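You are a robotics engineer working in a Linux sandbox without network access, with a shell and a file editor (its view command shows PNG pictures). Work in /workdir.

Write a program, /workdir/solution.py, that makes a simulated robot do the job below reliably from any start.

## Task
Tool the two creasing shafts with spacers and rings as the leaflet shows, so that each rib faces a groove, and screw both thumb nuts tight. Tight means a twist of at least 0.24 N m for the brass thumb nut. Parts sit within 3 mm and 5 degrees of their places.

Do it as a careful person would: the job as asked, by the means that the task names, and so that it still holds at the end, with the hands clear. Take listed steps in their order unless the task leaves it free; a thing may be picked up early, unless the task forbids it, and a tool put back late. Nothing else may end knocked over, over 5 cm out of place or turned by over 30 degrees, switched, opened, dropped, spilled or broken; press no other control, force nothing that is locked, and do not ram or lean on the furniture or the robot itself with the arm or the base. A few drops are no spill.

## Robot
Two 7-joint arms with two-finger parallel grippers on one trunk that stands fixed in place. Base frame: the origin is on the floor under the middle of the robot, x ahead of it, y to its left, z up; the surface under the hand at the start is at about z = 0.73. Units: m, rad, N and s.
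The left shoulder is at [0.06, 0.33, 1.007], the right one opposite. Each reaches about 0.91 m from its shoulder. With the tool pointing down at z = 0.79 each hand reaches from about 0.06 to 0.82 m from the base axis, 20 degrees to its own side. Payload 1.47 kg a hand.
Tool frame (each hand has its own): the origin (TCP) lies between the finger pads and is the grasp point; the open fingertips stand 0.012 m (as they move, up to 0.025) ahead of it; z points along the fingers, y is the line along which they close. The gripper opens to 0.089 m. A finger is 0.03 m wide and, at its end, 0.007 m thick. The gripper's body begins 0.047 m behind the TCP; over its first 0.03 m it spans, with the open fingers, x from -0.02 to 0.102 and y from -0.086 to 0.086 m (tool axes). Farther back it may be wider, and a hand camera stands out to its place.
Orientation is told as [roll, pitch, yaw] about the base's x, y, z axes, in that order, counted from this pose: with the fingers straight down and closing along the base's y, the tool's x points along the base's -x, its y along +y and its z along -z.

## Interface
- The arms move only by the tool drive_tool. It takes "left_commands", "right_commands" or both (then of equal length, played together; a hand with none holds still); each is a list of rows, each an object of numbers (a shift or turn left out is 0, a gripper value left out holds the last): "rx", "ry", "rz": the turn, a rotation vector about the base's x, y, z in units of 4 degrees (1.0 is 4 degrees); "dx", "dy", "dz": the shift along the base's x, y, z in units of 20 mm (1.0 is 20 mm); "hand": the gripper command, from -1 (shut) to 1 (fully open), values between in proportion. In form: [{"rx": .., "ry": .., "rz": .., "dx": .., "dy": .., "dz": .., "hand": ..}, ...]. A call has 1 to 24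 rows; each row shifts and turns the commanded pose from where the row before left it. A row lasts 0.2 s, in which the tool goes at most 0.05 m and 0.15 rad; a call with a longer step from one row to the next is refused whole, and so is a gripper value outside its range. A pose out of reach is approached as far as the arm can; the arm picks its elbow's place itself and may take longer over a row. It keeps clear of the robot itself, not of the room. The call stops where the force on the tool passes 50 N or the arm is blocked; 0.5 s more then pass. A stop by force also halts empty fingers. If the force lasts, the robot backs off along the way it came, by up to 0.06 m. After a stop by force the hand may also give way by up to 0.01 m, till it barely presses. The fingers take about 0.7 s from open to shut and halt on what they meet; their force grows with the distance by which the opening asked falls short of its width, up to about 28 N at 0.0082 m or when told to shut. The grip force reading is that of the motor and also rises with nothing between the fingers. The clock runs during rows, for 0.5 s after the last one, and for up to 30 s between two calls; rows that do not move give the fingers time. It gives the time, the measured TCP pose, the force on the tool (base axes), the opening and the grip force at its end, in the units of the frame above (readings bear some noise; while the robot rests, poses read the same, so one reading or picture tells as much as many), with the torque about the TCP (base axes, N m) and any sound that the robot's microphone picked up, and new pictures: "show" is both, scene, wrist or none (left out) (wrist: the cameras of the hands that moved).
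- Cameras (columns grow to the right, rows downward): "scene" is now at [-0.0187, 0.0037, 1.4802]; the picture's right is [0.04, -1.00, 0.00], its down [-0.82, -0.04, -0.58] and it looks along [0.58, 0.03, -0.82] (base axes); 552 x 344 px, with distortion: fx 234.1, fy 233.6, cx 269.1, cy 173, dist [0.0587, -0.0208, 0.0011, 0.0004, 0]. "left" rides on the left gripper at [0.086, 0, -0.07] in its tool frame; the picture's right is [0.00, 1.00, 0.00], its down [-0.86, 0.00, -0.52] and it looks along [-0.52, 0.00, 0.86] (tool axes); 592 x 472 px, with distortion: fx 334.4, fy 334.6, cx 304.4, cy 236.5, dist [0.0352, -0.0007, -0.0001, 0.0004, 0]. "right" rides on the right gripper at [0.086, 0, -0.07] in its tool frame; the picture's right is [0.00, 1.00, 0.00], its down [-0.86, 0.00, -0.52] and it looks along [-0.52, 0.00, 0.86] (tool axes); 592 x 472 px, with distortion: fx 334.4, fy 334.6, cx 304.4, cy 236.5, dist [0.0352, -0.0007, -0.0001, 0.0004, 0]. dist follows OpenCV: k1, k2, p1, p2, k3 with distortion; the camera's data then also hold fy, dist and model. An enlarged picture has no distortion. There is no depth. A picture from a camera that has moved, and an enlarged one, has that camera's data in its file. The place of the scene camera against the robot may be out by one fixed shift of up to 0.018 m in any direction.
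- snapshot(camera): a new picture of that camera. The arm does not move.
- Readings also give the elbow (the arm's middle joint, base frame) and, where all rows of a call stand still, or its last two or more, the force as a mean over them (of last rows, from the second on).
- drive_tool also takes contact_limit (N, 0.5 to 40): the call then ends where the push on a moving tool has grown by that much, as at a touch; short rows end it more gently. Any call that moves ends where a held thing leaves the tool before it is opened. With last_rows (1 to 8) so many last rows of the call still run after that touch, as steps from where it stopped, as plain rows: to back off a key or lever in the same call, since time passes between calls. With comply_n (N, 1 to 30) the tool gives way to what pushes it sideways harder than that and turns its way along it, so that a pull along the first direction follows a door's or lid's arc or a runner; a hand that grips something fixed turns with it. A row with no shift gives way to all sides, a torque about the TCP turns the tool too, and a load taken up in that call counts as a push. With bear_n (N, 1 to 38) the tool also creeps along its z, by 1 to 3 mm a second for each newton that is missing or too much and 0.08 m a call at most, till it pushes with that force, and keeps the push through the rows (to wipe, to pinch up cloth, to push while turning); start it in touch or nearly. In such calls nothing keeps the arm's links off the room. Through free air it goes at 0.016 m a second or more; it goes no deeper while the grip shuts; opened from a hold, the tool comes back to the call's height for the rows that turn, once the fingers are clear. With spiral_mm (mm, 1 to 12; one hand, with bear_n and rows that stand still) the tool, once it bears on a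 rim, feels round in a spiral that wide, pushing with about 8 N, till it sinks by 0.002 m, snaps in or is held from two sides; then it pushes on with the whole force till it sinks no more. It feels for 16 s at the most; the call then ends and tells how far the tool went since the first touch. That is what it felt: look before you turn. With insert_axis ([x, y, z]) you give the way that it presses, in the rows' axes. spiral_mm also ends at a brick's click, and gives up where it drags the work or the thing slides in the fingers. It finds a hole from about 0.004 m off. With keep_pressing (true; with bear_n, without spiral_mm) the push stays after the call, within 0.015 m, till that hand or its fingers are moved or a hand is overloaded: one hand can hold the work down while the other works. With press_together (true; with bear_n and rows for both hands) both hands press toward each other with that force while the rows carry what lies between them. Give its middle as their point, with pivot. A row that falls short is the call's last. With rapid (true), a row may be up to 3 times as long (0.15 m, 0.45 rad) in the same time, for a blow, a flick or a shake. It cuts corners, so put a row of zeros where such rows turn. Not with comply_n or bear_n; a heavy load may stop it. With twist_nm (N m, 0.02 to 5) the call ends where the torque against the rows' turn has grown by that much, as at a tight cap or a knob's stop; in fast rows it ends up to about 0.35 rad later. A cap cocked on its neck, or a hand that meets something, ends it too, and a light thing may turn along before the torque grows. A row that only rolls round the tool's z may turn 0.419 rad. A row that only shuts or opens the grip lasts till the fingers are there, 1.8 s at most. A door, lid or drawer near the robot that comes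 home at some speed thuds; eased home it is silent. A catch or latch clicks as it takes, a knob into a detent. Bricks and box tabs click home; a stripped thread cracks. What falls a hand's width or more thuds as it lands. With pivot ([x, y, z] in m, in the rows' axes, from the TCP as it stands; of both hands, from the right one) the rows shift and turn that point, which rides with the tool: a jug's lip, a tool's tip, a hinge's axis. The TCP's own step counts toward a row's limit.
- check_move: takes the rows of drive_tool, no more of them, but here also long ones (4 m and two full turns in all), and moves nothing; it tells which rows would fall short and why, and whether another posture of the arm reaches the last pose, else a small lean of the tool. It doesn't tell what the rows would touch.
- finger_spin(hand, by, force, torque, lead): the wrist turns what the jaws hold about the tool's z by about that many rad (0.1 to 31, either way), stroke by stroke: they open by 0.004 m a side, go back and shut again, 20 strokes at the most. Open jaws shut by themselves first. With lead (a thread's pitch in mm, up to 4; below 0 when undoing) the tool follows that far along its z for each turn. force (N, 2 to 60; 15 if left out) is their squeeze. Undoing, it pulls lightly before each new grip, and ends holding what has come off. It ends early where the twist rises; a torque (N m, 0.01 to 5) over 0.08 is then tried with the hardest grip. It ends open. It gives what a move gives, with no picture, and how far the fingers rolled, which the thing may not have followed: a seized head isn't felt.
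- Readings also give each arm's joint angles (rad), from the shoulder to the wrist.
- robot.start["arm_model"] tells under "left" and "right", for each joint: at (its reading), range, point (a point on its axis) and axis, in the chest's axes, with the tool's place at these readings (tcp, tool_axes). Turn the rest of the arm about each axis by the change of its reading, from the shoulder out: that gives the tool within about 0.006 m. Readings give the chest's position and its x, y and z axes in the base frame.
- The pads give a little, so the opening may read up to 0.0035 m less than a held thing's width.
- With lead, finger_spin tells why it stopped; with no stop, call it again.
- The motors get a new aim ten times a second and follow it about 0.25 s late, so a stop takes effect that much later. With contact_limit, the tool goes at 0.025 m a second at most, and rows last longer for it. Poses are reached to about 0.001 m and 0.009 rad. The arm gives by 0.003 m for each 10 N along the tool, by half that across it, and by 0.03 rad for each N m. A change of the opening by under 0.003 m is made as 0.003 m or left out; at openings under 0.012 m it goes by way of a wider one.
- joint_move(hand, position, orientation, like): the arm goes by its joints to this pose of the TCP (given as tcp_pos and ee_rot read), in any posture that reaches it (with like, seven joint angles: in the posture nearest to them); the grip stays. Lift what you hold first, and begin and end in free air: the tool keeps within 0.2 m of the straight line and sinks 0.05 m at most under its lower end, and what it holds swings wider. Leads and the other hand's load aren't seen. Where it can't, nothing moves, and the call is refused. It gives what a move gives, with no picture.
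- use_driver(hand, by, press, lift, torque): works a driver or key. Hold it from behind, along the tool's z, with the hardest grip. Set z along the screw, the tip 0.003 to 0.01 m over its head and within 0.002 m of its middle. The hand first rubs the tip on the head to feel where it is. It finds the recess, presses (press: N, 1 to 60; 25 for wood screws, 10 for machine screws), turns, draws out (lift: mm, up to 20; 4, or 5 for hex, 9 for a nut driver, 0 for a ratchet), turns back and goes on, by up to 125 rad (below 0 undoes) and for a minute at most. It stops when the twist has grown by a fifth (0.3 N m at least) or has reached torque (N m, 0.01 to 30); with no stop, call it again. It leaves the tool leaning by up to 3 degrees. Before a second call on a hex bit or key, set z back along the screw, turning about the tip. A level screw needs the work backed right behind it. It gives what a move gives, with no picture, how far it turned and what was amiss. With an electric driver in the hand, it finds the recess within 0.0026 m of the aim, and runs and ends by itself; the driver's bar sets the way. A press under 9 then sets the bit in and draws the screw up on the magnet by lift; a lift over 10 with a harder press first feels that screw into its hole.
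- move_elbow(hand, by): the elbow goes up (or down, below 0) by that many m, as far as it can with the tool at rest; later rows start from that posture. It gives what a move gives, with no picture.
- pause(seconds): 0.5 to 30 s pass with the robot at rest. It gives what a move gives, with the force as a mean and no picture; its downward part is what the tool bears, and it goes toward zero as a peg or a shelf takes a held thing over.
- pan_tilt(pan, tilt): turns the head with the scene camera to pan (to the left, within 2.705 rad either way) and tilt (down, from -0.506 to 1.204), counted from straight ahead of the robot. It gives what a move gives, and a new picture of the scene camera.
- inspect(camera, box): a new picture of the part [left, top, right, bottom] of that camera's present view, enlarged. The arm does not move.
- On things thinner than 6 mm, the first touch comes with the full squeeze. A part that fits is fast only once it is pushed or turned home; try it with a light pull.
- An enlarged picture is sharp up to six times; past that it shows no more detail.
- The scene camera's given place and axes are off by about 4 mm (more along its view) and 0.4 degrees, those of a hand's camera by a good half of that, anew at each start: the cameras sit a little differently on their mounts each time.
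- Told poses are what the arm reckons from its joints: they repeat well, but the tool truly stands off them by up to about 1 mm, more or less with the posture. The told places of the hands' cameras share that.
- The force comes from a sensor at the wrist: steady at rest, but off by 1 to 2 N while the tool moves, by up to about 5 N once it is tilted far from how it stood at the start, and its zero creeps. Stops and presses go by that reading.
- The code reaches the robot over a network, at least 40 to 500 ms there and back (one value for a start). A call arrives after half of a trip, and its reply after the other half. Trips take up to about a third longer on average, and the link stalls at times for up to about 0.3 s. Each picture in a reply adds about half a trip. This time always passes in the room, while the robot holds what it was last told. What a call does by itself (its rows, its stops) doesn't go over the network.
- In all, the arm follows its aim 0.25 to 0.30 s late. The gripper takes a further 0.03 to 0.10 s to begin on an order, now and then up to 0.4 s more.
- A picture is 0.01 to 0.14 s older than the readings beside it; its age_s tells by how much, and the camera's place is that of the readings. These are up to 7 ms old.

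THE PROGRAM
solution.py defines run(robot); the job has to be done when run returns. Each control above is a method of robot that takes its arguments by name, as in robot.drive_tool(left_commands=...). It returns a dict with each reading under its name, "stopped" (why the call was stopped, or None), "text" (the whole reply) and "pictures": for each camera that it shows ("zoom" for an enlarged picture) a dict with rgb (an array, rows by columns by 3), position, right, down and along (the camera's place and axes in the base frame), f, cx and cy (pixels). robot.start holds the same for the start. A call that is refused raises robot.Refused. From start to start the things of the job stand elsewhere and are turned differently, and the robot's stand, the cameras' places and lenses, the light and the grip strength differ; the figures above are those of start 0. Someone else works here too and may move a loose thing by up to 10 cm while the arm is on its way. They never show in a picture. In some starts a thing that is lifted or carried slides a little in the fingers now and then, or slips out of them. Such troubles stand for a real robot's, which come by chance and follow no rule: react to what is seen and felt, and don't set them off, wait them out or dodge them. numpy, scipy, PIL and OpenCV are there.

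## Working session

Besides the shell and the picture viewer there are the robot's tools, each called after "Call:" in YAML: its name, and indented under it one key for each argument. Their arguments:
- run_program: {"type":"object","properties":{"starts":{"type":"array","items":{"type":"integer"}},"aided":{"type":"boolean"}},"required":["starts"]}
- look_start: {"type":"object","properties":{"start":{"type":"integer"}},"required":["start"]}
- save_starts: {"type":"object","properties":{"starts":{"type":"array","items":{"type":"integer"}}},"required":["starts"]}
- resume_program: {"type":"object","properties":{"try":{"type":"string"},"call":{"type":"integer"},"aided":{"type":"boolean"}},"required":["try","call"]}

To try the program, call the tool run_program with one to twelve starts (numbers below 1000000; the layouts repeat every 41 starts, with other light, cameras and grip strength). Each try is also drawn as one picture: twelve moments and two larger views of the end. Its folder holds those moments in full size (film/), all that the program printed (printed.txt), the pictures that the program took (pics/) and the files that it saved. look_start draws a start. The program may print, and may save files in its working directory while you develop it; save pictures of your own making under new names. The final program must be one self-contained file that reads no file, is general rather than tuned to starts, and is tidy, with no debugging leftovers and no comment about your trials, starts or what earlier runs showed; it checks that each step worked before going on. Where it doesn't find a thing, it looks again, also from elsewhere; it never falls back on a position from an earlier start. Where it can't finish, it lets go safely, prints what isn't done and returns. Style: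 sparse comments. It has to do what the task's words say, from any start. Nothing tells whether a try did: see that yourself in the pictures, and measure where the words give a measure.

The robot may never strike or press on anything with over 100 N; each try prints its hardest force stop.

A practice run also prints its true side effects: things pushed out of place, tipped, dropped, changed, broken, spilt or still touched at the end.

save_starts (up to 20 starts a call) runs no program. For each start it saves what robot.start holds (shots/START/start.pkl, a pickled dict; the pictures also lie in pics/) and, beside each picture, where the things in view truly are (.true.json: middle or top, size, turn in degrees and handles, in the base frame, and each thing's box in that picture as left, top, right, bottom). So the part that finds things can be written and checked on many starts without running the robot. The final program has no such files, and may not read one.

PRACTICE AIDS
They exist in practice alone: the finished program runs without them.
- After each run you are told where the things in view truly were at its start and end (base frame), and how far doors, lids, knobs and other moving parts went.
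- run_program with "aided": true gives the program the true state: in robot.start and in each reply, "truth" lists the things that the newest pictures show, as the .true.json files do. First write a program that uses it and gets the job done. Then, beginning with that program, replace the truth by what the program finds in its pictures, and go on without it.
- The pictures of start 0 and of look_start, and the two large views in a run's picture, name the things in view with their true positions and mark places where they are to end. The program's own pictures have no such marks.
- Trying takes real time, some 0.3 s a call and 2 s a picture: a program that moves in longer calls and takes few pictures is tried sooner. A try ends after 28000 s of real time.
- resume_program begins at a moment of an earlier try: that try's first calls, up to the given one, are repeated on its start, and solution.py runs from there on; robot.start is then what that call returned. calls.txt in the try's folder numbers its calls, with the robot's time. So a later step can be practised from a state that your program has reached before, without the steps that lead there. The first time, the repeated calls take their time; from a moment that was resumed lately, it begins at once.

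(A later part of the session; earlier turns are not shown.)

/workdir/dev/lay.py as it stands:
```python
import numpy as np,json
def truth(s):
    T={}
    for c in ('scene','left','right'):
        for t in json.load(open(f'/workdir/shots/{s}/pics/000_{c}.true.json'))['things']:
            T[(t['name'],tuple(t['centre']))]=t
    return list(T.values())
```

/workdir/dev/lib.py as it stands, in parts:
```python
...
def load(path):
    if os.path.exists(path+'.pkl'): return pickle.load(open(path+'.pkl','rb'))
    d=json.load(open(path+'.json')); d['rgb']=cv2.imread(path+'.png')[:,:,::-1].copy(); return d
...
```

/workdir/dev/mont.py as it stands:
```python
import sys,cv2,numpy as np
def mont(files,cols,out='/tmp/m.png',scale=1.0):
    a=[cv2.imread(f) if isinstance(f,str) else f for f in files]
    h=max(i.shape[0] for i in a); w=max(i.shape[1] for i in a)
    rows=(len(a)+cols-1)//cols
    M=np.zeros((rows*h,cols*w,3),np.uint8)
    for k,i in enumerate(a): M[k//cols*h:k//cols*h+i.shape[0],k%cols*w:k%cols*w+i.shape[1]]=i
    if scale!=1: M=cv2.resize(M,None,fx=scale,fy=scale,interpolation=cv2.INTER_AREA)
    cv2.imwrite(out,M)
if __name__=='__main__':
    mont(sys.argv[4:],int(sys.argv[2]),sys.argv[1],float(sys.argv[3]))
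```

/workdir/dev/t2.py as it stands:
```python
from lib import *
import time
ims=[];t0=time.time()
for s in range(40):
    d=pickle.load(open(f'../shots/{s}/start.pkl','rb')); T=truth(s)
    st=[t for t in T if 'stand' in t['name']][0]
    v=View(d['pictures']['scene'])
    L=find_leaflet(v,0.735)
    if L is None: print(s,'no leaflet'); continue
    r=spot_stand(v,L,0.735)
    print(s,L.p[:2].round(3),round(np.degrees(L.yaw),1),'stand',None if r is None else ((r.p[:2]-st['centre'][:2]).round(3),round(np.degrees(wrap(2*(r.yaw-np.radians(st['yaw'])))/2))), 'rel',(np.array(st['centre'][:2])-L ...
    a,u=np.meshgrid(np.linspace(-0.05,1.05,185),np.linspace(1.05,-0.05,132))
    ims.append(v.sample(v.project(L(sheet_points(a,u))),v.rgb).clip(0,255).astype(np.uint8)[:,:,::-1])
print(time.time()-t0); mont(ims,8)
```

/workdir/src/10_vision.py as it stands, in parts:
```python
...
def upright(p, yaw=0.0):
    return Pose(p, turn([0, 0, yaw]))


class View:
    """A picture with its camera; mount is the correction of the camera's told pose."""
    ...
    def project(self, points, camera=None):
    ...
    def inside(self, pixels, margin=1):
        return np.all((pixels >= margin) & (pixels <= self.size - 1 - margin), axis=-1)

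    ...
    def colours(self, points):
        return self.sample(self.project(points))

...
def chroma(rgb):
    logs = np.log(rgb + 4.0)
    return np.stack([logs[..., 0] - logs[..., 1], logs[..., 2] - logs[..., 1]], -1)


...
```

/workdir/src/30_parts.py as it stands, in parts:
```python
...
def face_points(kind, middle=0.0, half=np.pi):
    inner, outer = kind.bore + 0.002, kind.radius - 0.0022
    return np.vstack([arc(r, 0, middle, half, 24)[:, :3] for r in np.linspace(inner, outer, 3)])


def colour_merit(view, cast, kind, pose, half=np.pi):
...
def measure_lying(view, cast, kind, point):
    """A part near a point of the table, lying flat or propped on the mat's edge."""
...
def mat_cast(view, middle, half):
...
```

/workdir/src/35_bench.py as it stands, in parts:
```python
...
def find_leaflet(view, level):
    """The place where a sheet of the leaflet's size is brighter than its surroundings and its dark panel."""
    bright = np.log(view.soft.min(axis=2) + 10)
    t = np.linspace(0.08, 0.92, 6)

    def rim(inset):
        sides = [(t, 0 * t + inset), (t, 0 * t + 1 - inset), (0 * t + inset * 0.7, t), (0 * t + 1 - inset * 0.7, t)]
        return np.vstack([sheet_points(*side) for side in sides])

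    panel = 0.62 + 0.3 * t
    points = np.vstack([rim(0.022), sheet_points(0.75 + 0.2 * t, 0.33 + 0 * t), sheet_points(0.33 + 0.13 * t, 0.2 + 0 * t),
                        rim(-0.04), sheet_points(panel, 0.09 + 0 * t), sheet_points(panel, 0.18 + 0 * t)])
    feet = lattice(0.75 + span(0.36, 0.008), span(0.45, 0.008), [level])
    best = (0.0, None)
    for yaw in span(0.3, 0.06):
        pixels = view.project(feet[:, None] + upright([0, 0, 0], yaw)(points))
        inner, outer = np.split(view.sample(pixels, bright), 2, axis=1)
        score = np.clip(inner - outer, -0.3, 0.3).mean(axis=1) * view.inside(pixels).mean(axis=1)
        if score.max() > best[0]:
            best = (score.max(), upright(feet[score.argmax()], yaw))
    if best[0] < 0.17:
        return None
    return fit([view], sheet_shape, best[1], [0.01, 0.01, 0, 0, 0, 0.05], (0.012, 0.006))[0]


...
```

View /tmp/m.png

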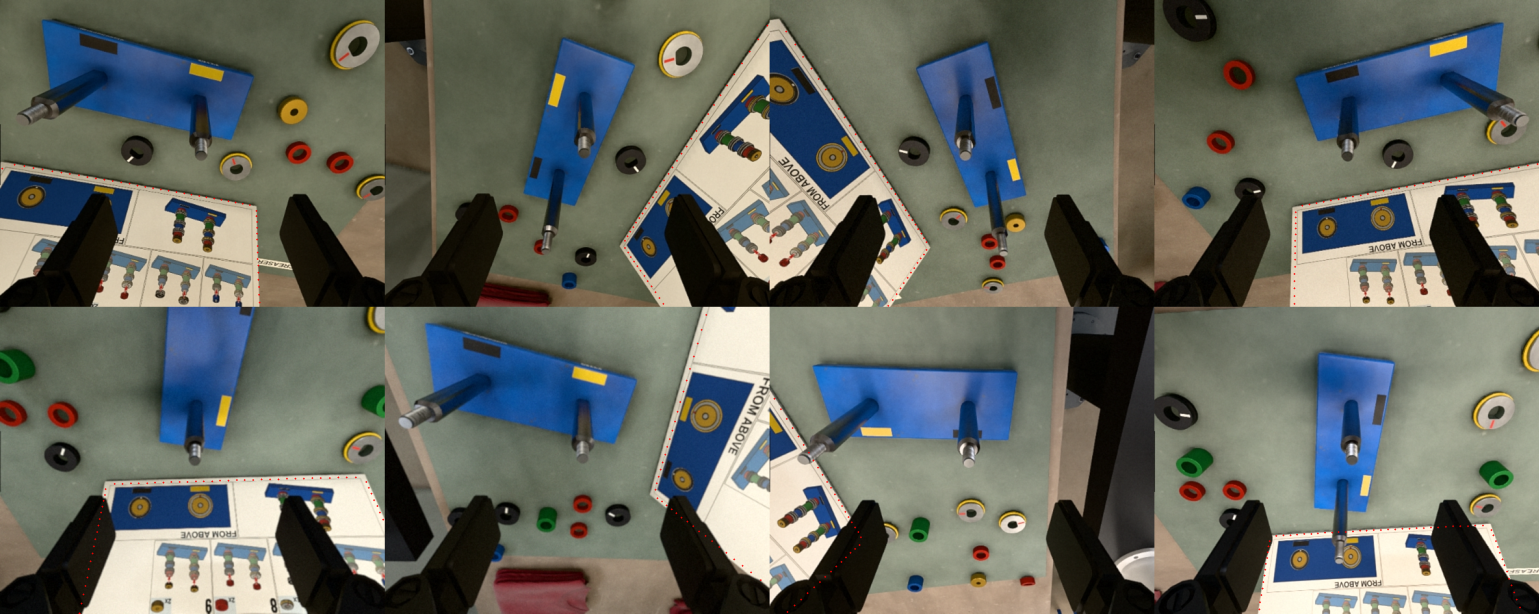

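```bash
cd /workdir; python3 - <<'E'
s=open('src/35_bench.py').read()
s=s.replace('''        score = np.clip(inner - outer, -0.3, 0.3).mean(axis=1) * view.inside(pixels).mean(axis=1)
''','''        score = np.clip(inner - outer, -0.3, 0.3) + 0.3 * np.minimum(inner - white + 0.3, 0)
        score = score.mean(axis=1) * view.inside(pixels).mean(axis=1)
''')
s=s.replace('''    t = np.linspace(0.08, 0.92, 6)
''','''    white = np.percentile(bright[:view.size[1] // 2], 98)
    t = np.linspace(0.08, 0.92, 6)
''').replace("< 0.17","< 0.13")
open('src/35_bench.py','w').write(s)
E
cd dev; python3 t2.py | cut -c1-26 | paste - - - - - ; cat > m8.py <<'E'
from lib import *
for s,c,name in ((2,'left','groove ring'),(4,'left','groove ring'),(6,'left','groove ring'),(10,'right','rib ring')):
    d=pickle.load(open(f'../shots/{s}/start.pkl','rb')); T=truth(s); st=[t for t in T if 'stand' in t['name']][0]
    v=View(d['pictures'][c]); cast=mat_cast(v,np.r_[st['centre'][0]-0.05,st['centre'][1]+(0.12 if c=='left' else -0.12),0.736],(0.12,0.2))
    kind=GROOVE if 'gro' in name else RIB
    for t in T:
        p=np.r_[t['centre'][:2],0.75]
        if t['name']==name and v.inside(v.project(p)):
            f=v.colours(upright(p)(face_points(kind)))
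            print(s,p,'cast',cast.round(2),'face',np.median(f,0).round(),(np.median(chroma(f),0)-cast).round(2),'cm',round(colour_merit(v,cast,kind,upright(p)),2),round(measure_lying(v,cast,kind,p).merit,2),v.project(p).round())
E
python3 m8.py
```

```text
0 [0.684 0.059] 2.2 stand 	1 [ 0.793 -0.043] 0.5 stan	2 [ 0.827 -0.105] -0.3 sta	3 [ 0.779 -0.107] -0.3 sta	4 no leaflet
5 [ 0.768 -0.087] -0.6 sta	6 [0.677 0.008] -0.6 stand	7 [ 0.821 -0.041] -1.0 sta	8 [0.787 0.014] -0.5 stand	9 [ 0.767 -0.051] 0.8 stan
10 [ 0.636 -0.048] 0.3 sta	11 [0.767 0.026] -0.7 stan	12 [0.76  0.141] 0.7 stand	13 no leaflet	14 [0.727 0.003] 0.4 stand
15 [ 0.725 -0.049] -0.2 st	16 [ 0.715 -0.04 ] -0.2 st	17 [ 0.584 -0.202] -0.6 st	18 [ 0.633 -0.06 ] 5.2 sta	19 [0.782 0.059] 0.9 stand
20 [0.88  0.037] 0.1 stand	21 [0.851 0.076] -3.9 stan	22 [ 0.795 -0.013] 0.4 sta	23 no leaflet	24 [ 0.738 -0.109] 1.7 sta
25 [ 0.766 -0.048] -1.8 st	26 [ 0.83  -0.046] 0.0 sta	27 [0.853 0.021] 0.7 stand	28 no leaflet	29 [ 0.677 -0.092] -0.5 st
30 [ 0.764 -0.124] 9.3 sta	31 [ 0.826 -0.046] -1.3 st	32 [ 0.719 -0.052] 0.2 sta	33 [0.721 0.042] -0.9 stan	34 [0.737 0.109] -0.7 stan
35 [ 0.826 -0.036] -0.6 st	36 [0.749 0.015] 1.7 stand	37 [ 0.75  -0.002] 1.8 sta	38 [ 0.734 -0.108] 2.2 sta	39 no leaflet
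24.720844984054565				
2 [ 0.744 -0.264  0.75 ] cast [-0.06 -0.1 ] face [27. 28. 31.] [0.03 0.18] cm 0.58 0.54 [ 91. 336.]
2 [ 0.568 -0.269  0.75 ] cast [-0.06 -0.1 ] face [29. 30. 32.] [0.04 0.19] cm 0.61 0.6 [ 48. 252.]
4 [ 0.759 -0.297  0.75 ] cast [-0.04 -0.07] face [25. 23. 27.] [0.13 0.19] cm 0.69 0.62 [ 51. 350.]
4 [ 0.444 -0.198  0.75 ] cast [-0.04 -0.07] face [29. 26. 30.] [0.12 0.2 ] cm 0.62 0.6 [ 35. 183.]
4 [ 0.7   -0.189  0.75 ] cast [-0.04 -0.07] face [32. 29. 34.] [0.1  0.18] cm 0.76 0.56 [103. 325.]
6 [ 0.599 -0.178  0.75 ] cast [-0.07 -0.17] face [39. 37. 32.] [0.11 0.04] cm 0.62 0.66 [ 25. 259.]
10 [0.57  0.144 0.75 ] cast [-0.04 -0.13] face [126. 120. 110.] [0.09 0.05] cm 1.0 0.74 [566. 239.]
```

```bash
cd /workdir; sed -n '/^def run/,$p' runs/008_start0/solution.py | tail -32; grep -n -A14 -i "nut" runs/008_start0/printed.txt | cut -c1-520 | tail -40; tail -12 runs/008_start0/printed.txt | cut -c1-600; python3 dev/mont.py /tmp/m.png 4 0.62 runs/008_start0/{b1,bz1,b3,bz3,n0,n2,e0,e1}.png
```

```text
        if 'ring' in name:
            d=(a-np.radians(yw))%(2*np.pi); y0=0.8; y1=y0+d
        off=tip(D)+0.002
        like=canon(h,[p[0],p[1],1.0],y0); print('like',np.round(like,3))
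        r=b.call('joint_move',hand=h,position=[p[0],p[1],1.0],orientation=[0,0,float(wrap(y0))],like=like); print(short(r))
        b.go(h,[p[0],p[1],0.81],ori(y0),hand=hv(D+0.02))
        b.go(h,[p[0],p[1],0.736+off],ori(y0),step=0.02)
        print(short(b.call('drive_tool',left_commands=[{'hand':-1}])))
        b.go(h,[p[0],p[1],0.96],ori(y0))
        b.go(h,[(s[0]+p[0])/2,(s[1]+p[1])/2,0.96],ori((y0+y1)/2))
        b.go(h,[s[0],s[1],0.89+off+0.045],ori(y1)); print(short(b.st),np.round(canon(h,b.st['left_tcp_pos'],y1),2))
        pc=b.snap(h,f'b{k}'); b.zoom(h,[200,130,410,400],f'bz{k}')
        b.go(h,[s[0],s[1],0.89+off+0.003],ori(y1))
        z=max(top+off,0.89-0.047+0.004)
        if 'nut' in name:
            b.go(h,[s[0],s[1],0.89+off-0.012],ori(y1),contact_limit=5,step=0.002)
            print(short(b.st))
            b.zoom(h,[200,150,410,400],f'n0')
            for i in range(4):
                r=b.call('finger_spin',hand=h,by=12,force=30,torque=0.3,lead=1.5)
                print(short(r))
                b.zoom(h,[200,150,410,400],f'n{i+1}')
            break
        b.go(h,[s[0],s[1],z],ori(y1),contact_limit=12,step=0.005)
        print(short(b.st))
        b.call('drive_tool',left_commands=[{'hand':hv(D+0.015)}])
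        b.go(h,[s[0],s[1],0.93],ori(y1))
        b.snap(h,f'c{k}')
        b.go(h,[s[0],s[1],1.0],ori(y1))
        top+=H
    b.go(h,[s[0],s[1],0.93]); b.snap(h,'e0'); b.zoom(h,[200,130,410,330],'e1')
    b.go(h,[s[0],s[1],1.0])
go left [0.4824 0.2062 0.96  ] err [0.5 0.1 0.2] [-0.41 -0.01 -0.29] None 177.2 [0.2, 0.3, -1.4] 0.0349
go left [0.4497 0.1015 0.9613] err [-0.1  0.5  0.4] [0.03 0.05 0.  ] None 178.5 [0.3, 0.1, -1.4] 0.0349
(178.5, [0.4496, 0.102, 0.9617], [0.001, 0.0, 1.0], [0.3, 0.1, -1.4], [-0.01, 0.04, 0.0], 0.0349, 28.1, [0.269, -0.052, 0.257, 2.114, 0.014, 1.082, -1.623], ["left joints allow a turn about the tool's z of: [1.396, -4.538]"]) [ 0.53 -0.05  0.    2.12  0.    1.08 -1.61]
go left [0.4497 0.1015 0.9193] err [ 0.3 -0.4 -0.1] [ 0.13 -0.01 -0.11] None 179.7 [0.2, 0.4, -1.3] 0.0349
go left [0.4497 0.1015 0.9043] err [-0.2 -0.4 10.6] [0.09 0.14 0.  ] stopped in row 5 (left hand): the force on the tool changed by as much as was asked; the commanded pose now lies on the row's line, as far along as the tool got 181.5 [-0.1, 0.3, -1.2] 0.0349
(181.5, [0.4495, 0.1011, 0.9149], [0.003, 0.0, 1.0], [-0.1, 0.3, -1.2], [-0.03, 0.01, 0.0], 0.0349, 27.5, [0.271, 0.003, 0.26, 2.194, -0.002, 0.948, -1.609], ["left joints allow a turn about the tool's z of: [1.396, -4.538]", "stopped in row 5 (left hand): the force on the tool changed by as much as was asked; the commanded pose now lies on the row's line, as far along as the tool got"])
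(233.2, [0.4492, 0.102, 0.9123], [-0.004, -0.005, 1.567], [-0.2, 0.5, 0.2], [-0.06, -0.03, 0.0], 0.0525, 0.1, [0.271, 0.003, 0.262, 2.203, -0.009, 0.935, -1.035], ['fingers rolled: 12.008', 'strokes: 5'])
(286.1, [0.449, 0.101, 0.9099], [-0.021, -0.001, 2.129], [0.0, 0.5, -0.3], [-0.08, 0.0, 0.01], 0.0525, 0.1, [0.271, 0.002, 0.271, 2.213, -0.026, 0.918, -0.456], ['fingers rolled: 12.008', 'strokes: 6'])
(340.2, [0.449, 0.1008, 0.9077], [-0.023, 0.011, 2.696], [0.2, 0.5, -0.1], [-0.08, 0.03, 0.01], 0.0525, 0.0, [0.272, 0.005, 0.271, 2.217, -0.031, 0.913, 0.117], ['fingers rolled: 12.008', 'strokes: 6'])
(368.5, [0.4488, 0.1008, 0.9073], [-0.028, -0.002, 2.239], [0.3, 0.4, -0.2], [-0.06, 0.05, 0.01], 0.0525, 0.1, [0.265, 0.005, 0.278, 2.218, -0.037, 0.911, -0.337], ['fingers rolled: 4.485', 'strokes: 4', 'stopped: the twist at the wrist rose to the torque asked for'])
go left [0.4497 0.1015 0.93  ] err [ 0.3  0.1 -0.2] [0. 0. 0.] None 369.7 [0.1, 0.3, -0.3] 0.0525
go left [0.4497 0.1015 1.    ] err [-0.4  0.1 -0.3] [-0.   -0.    0.11] None 371.1 [0.1, 0.5, -0.5] 0.0525
```

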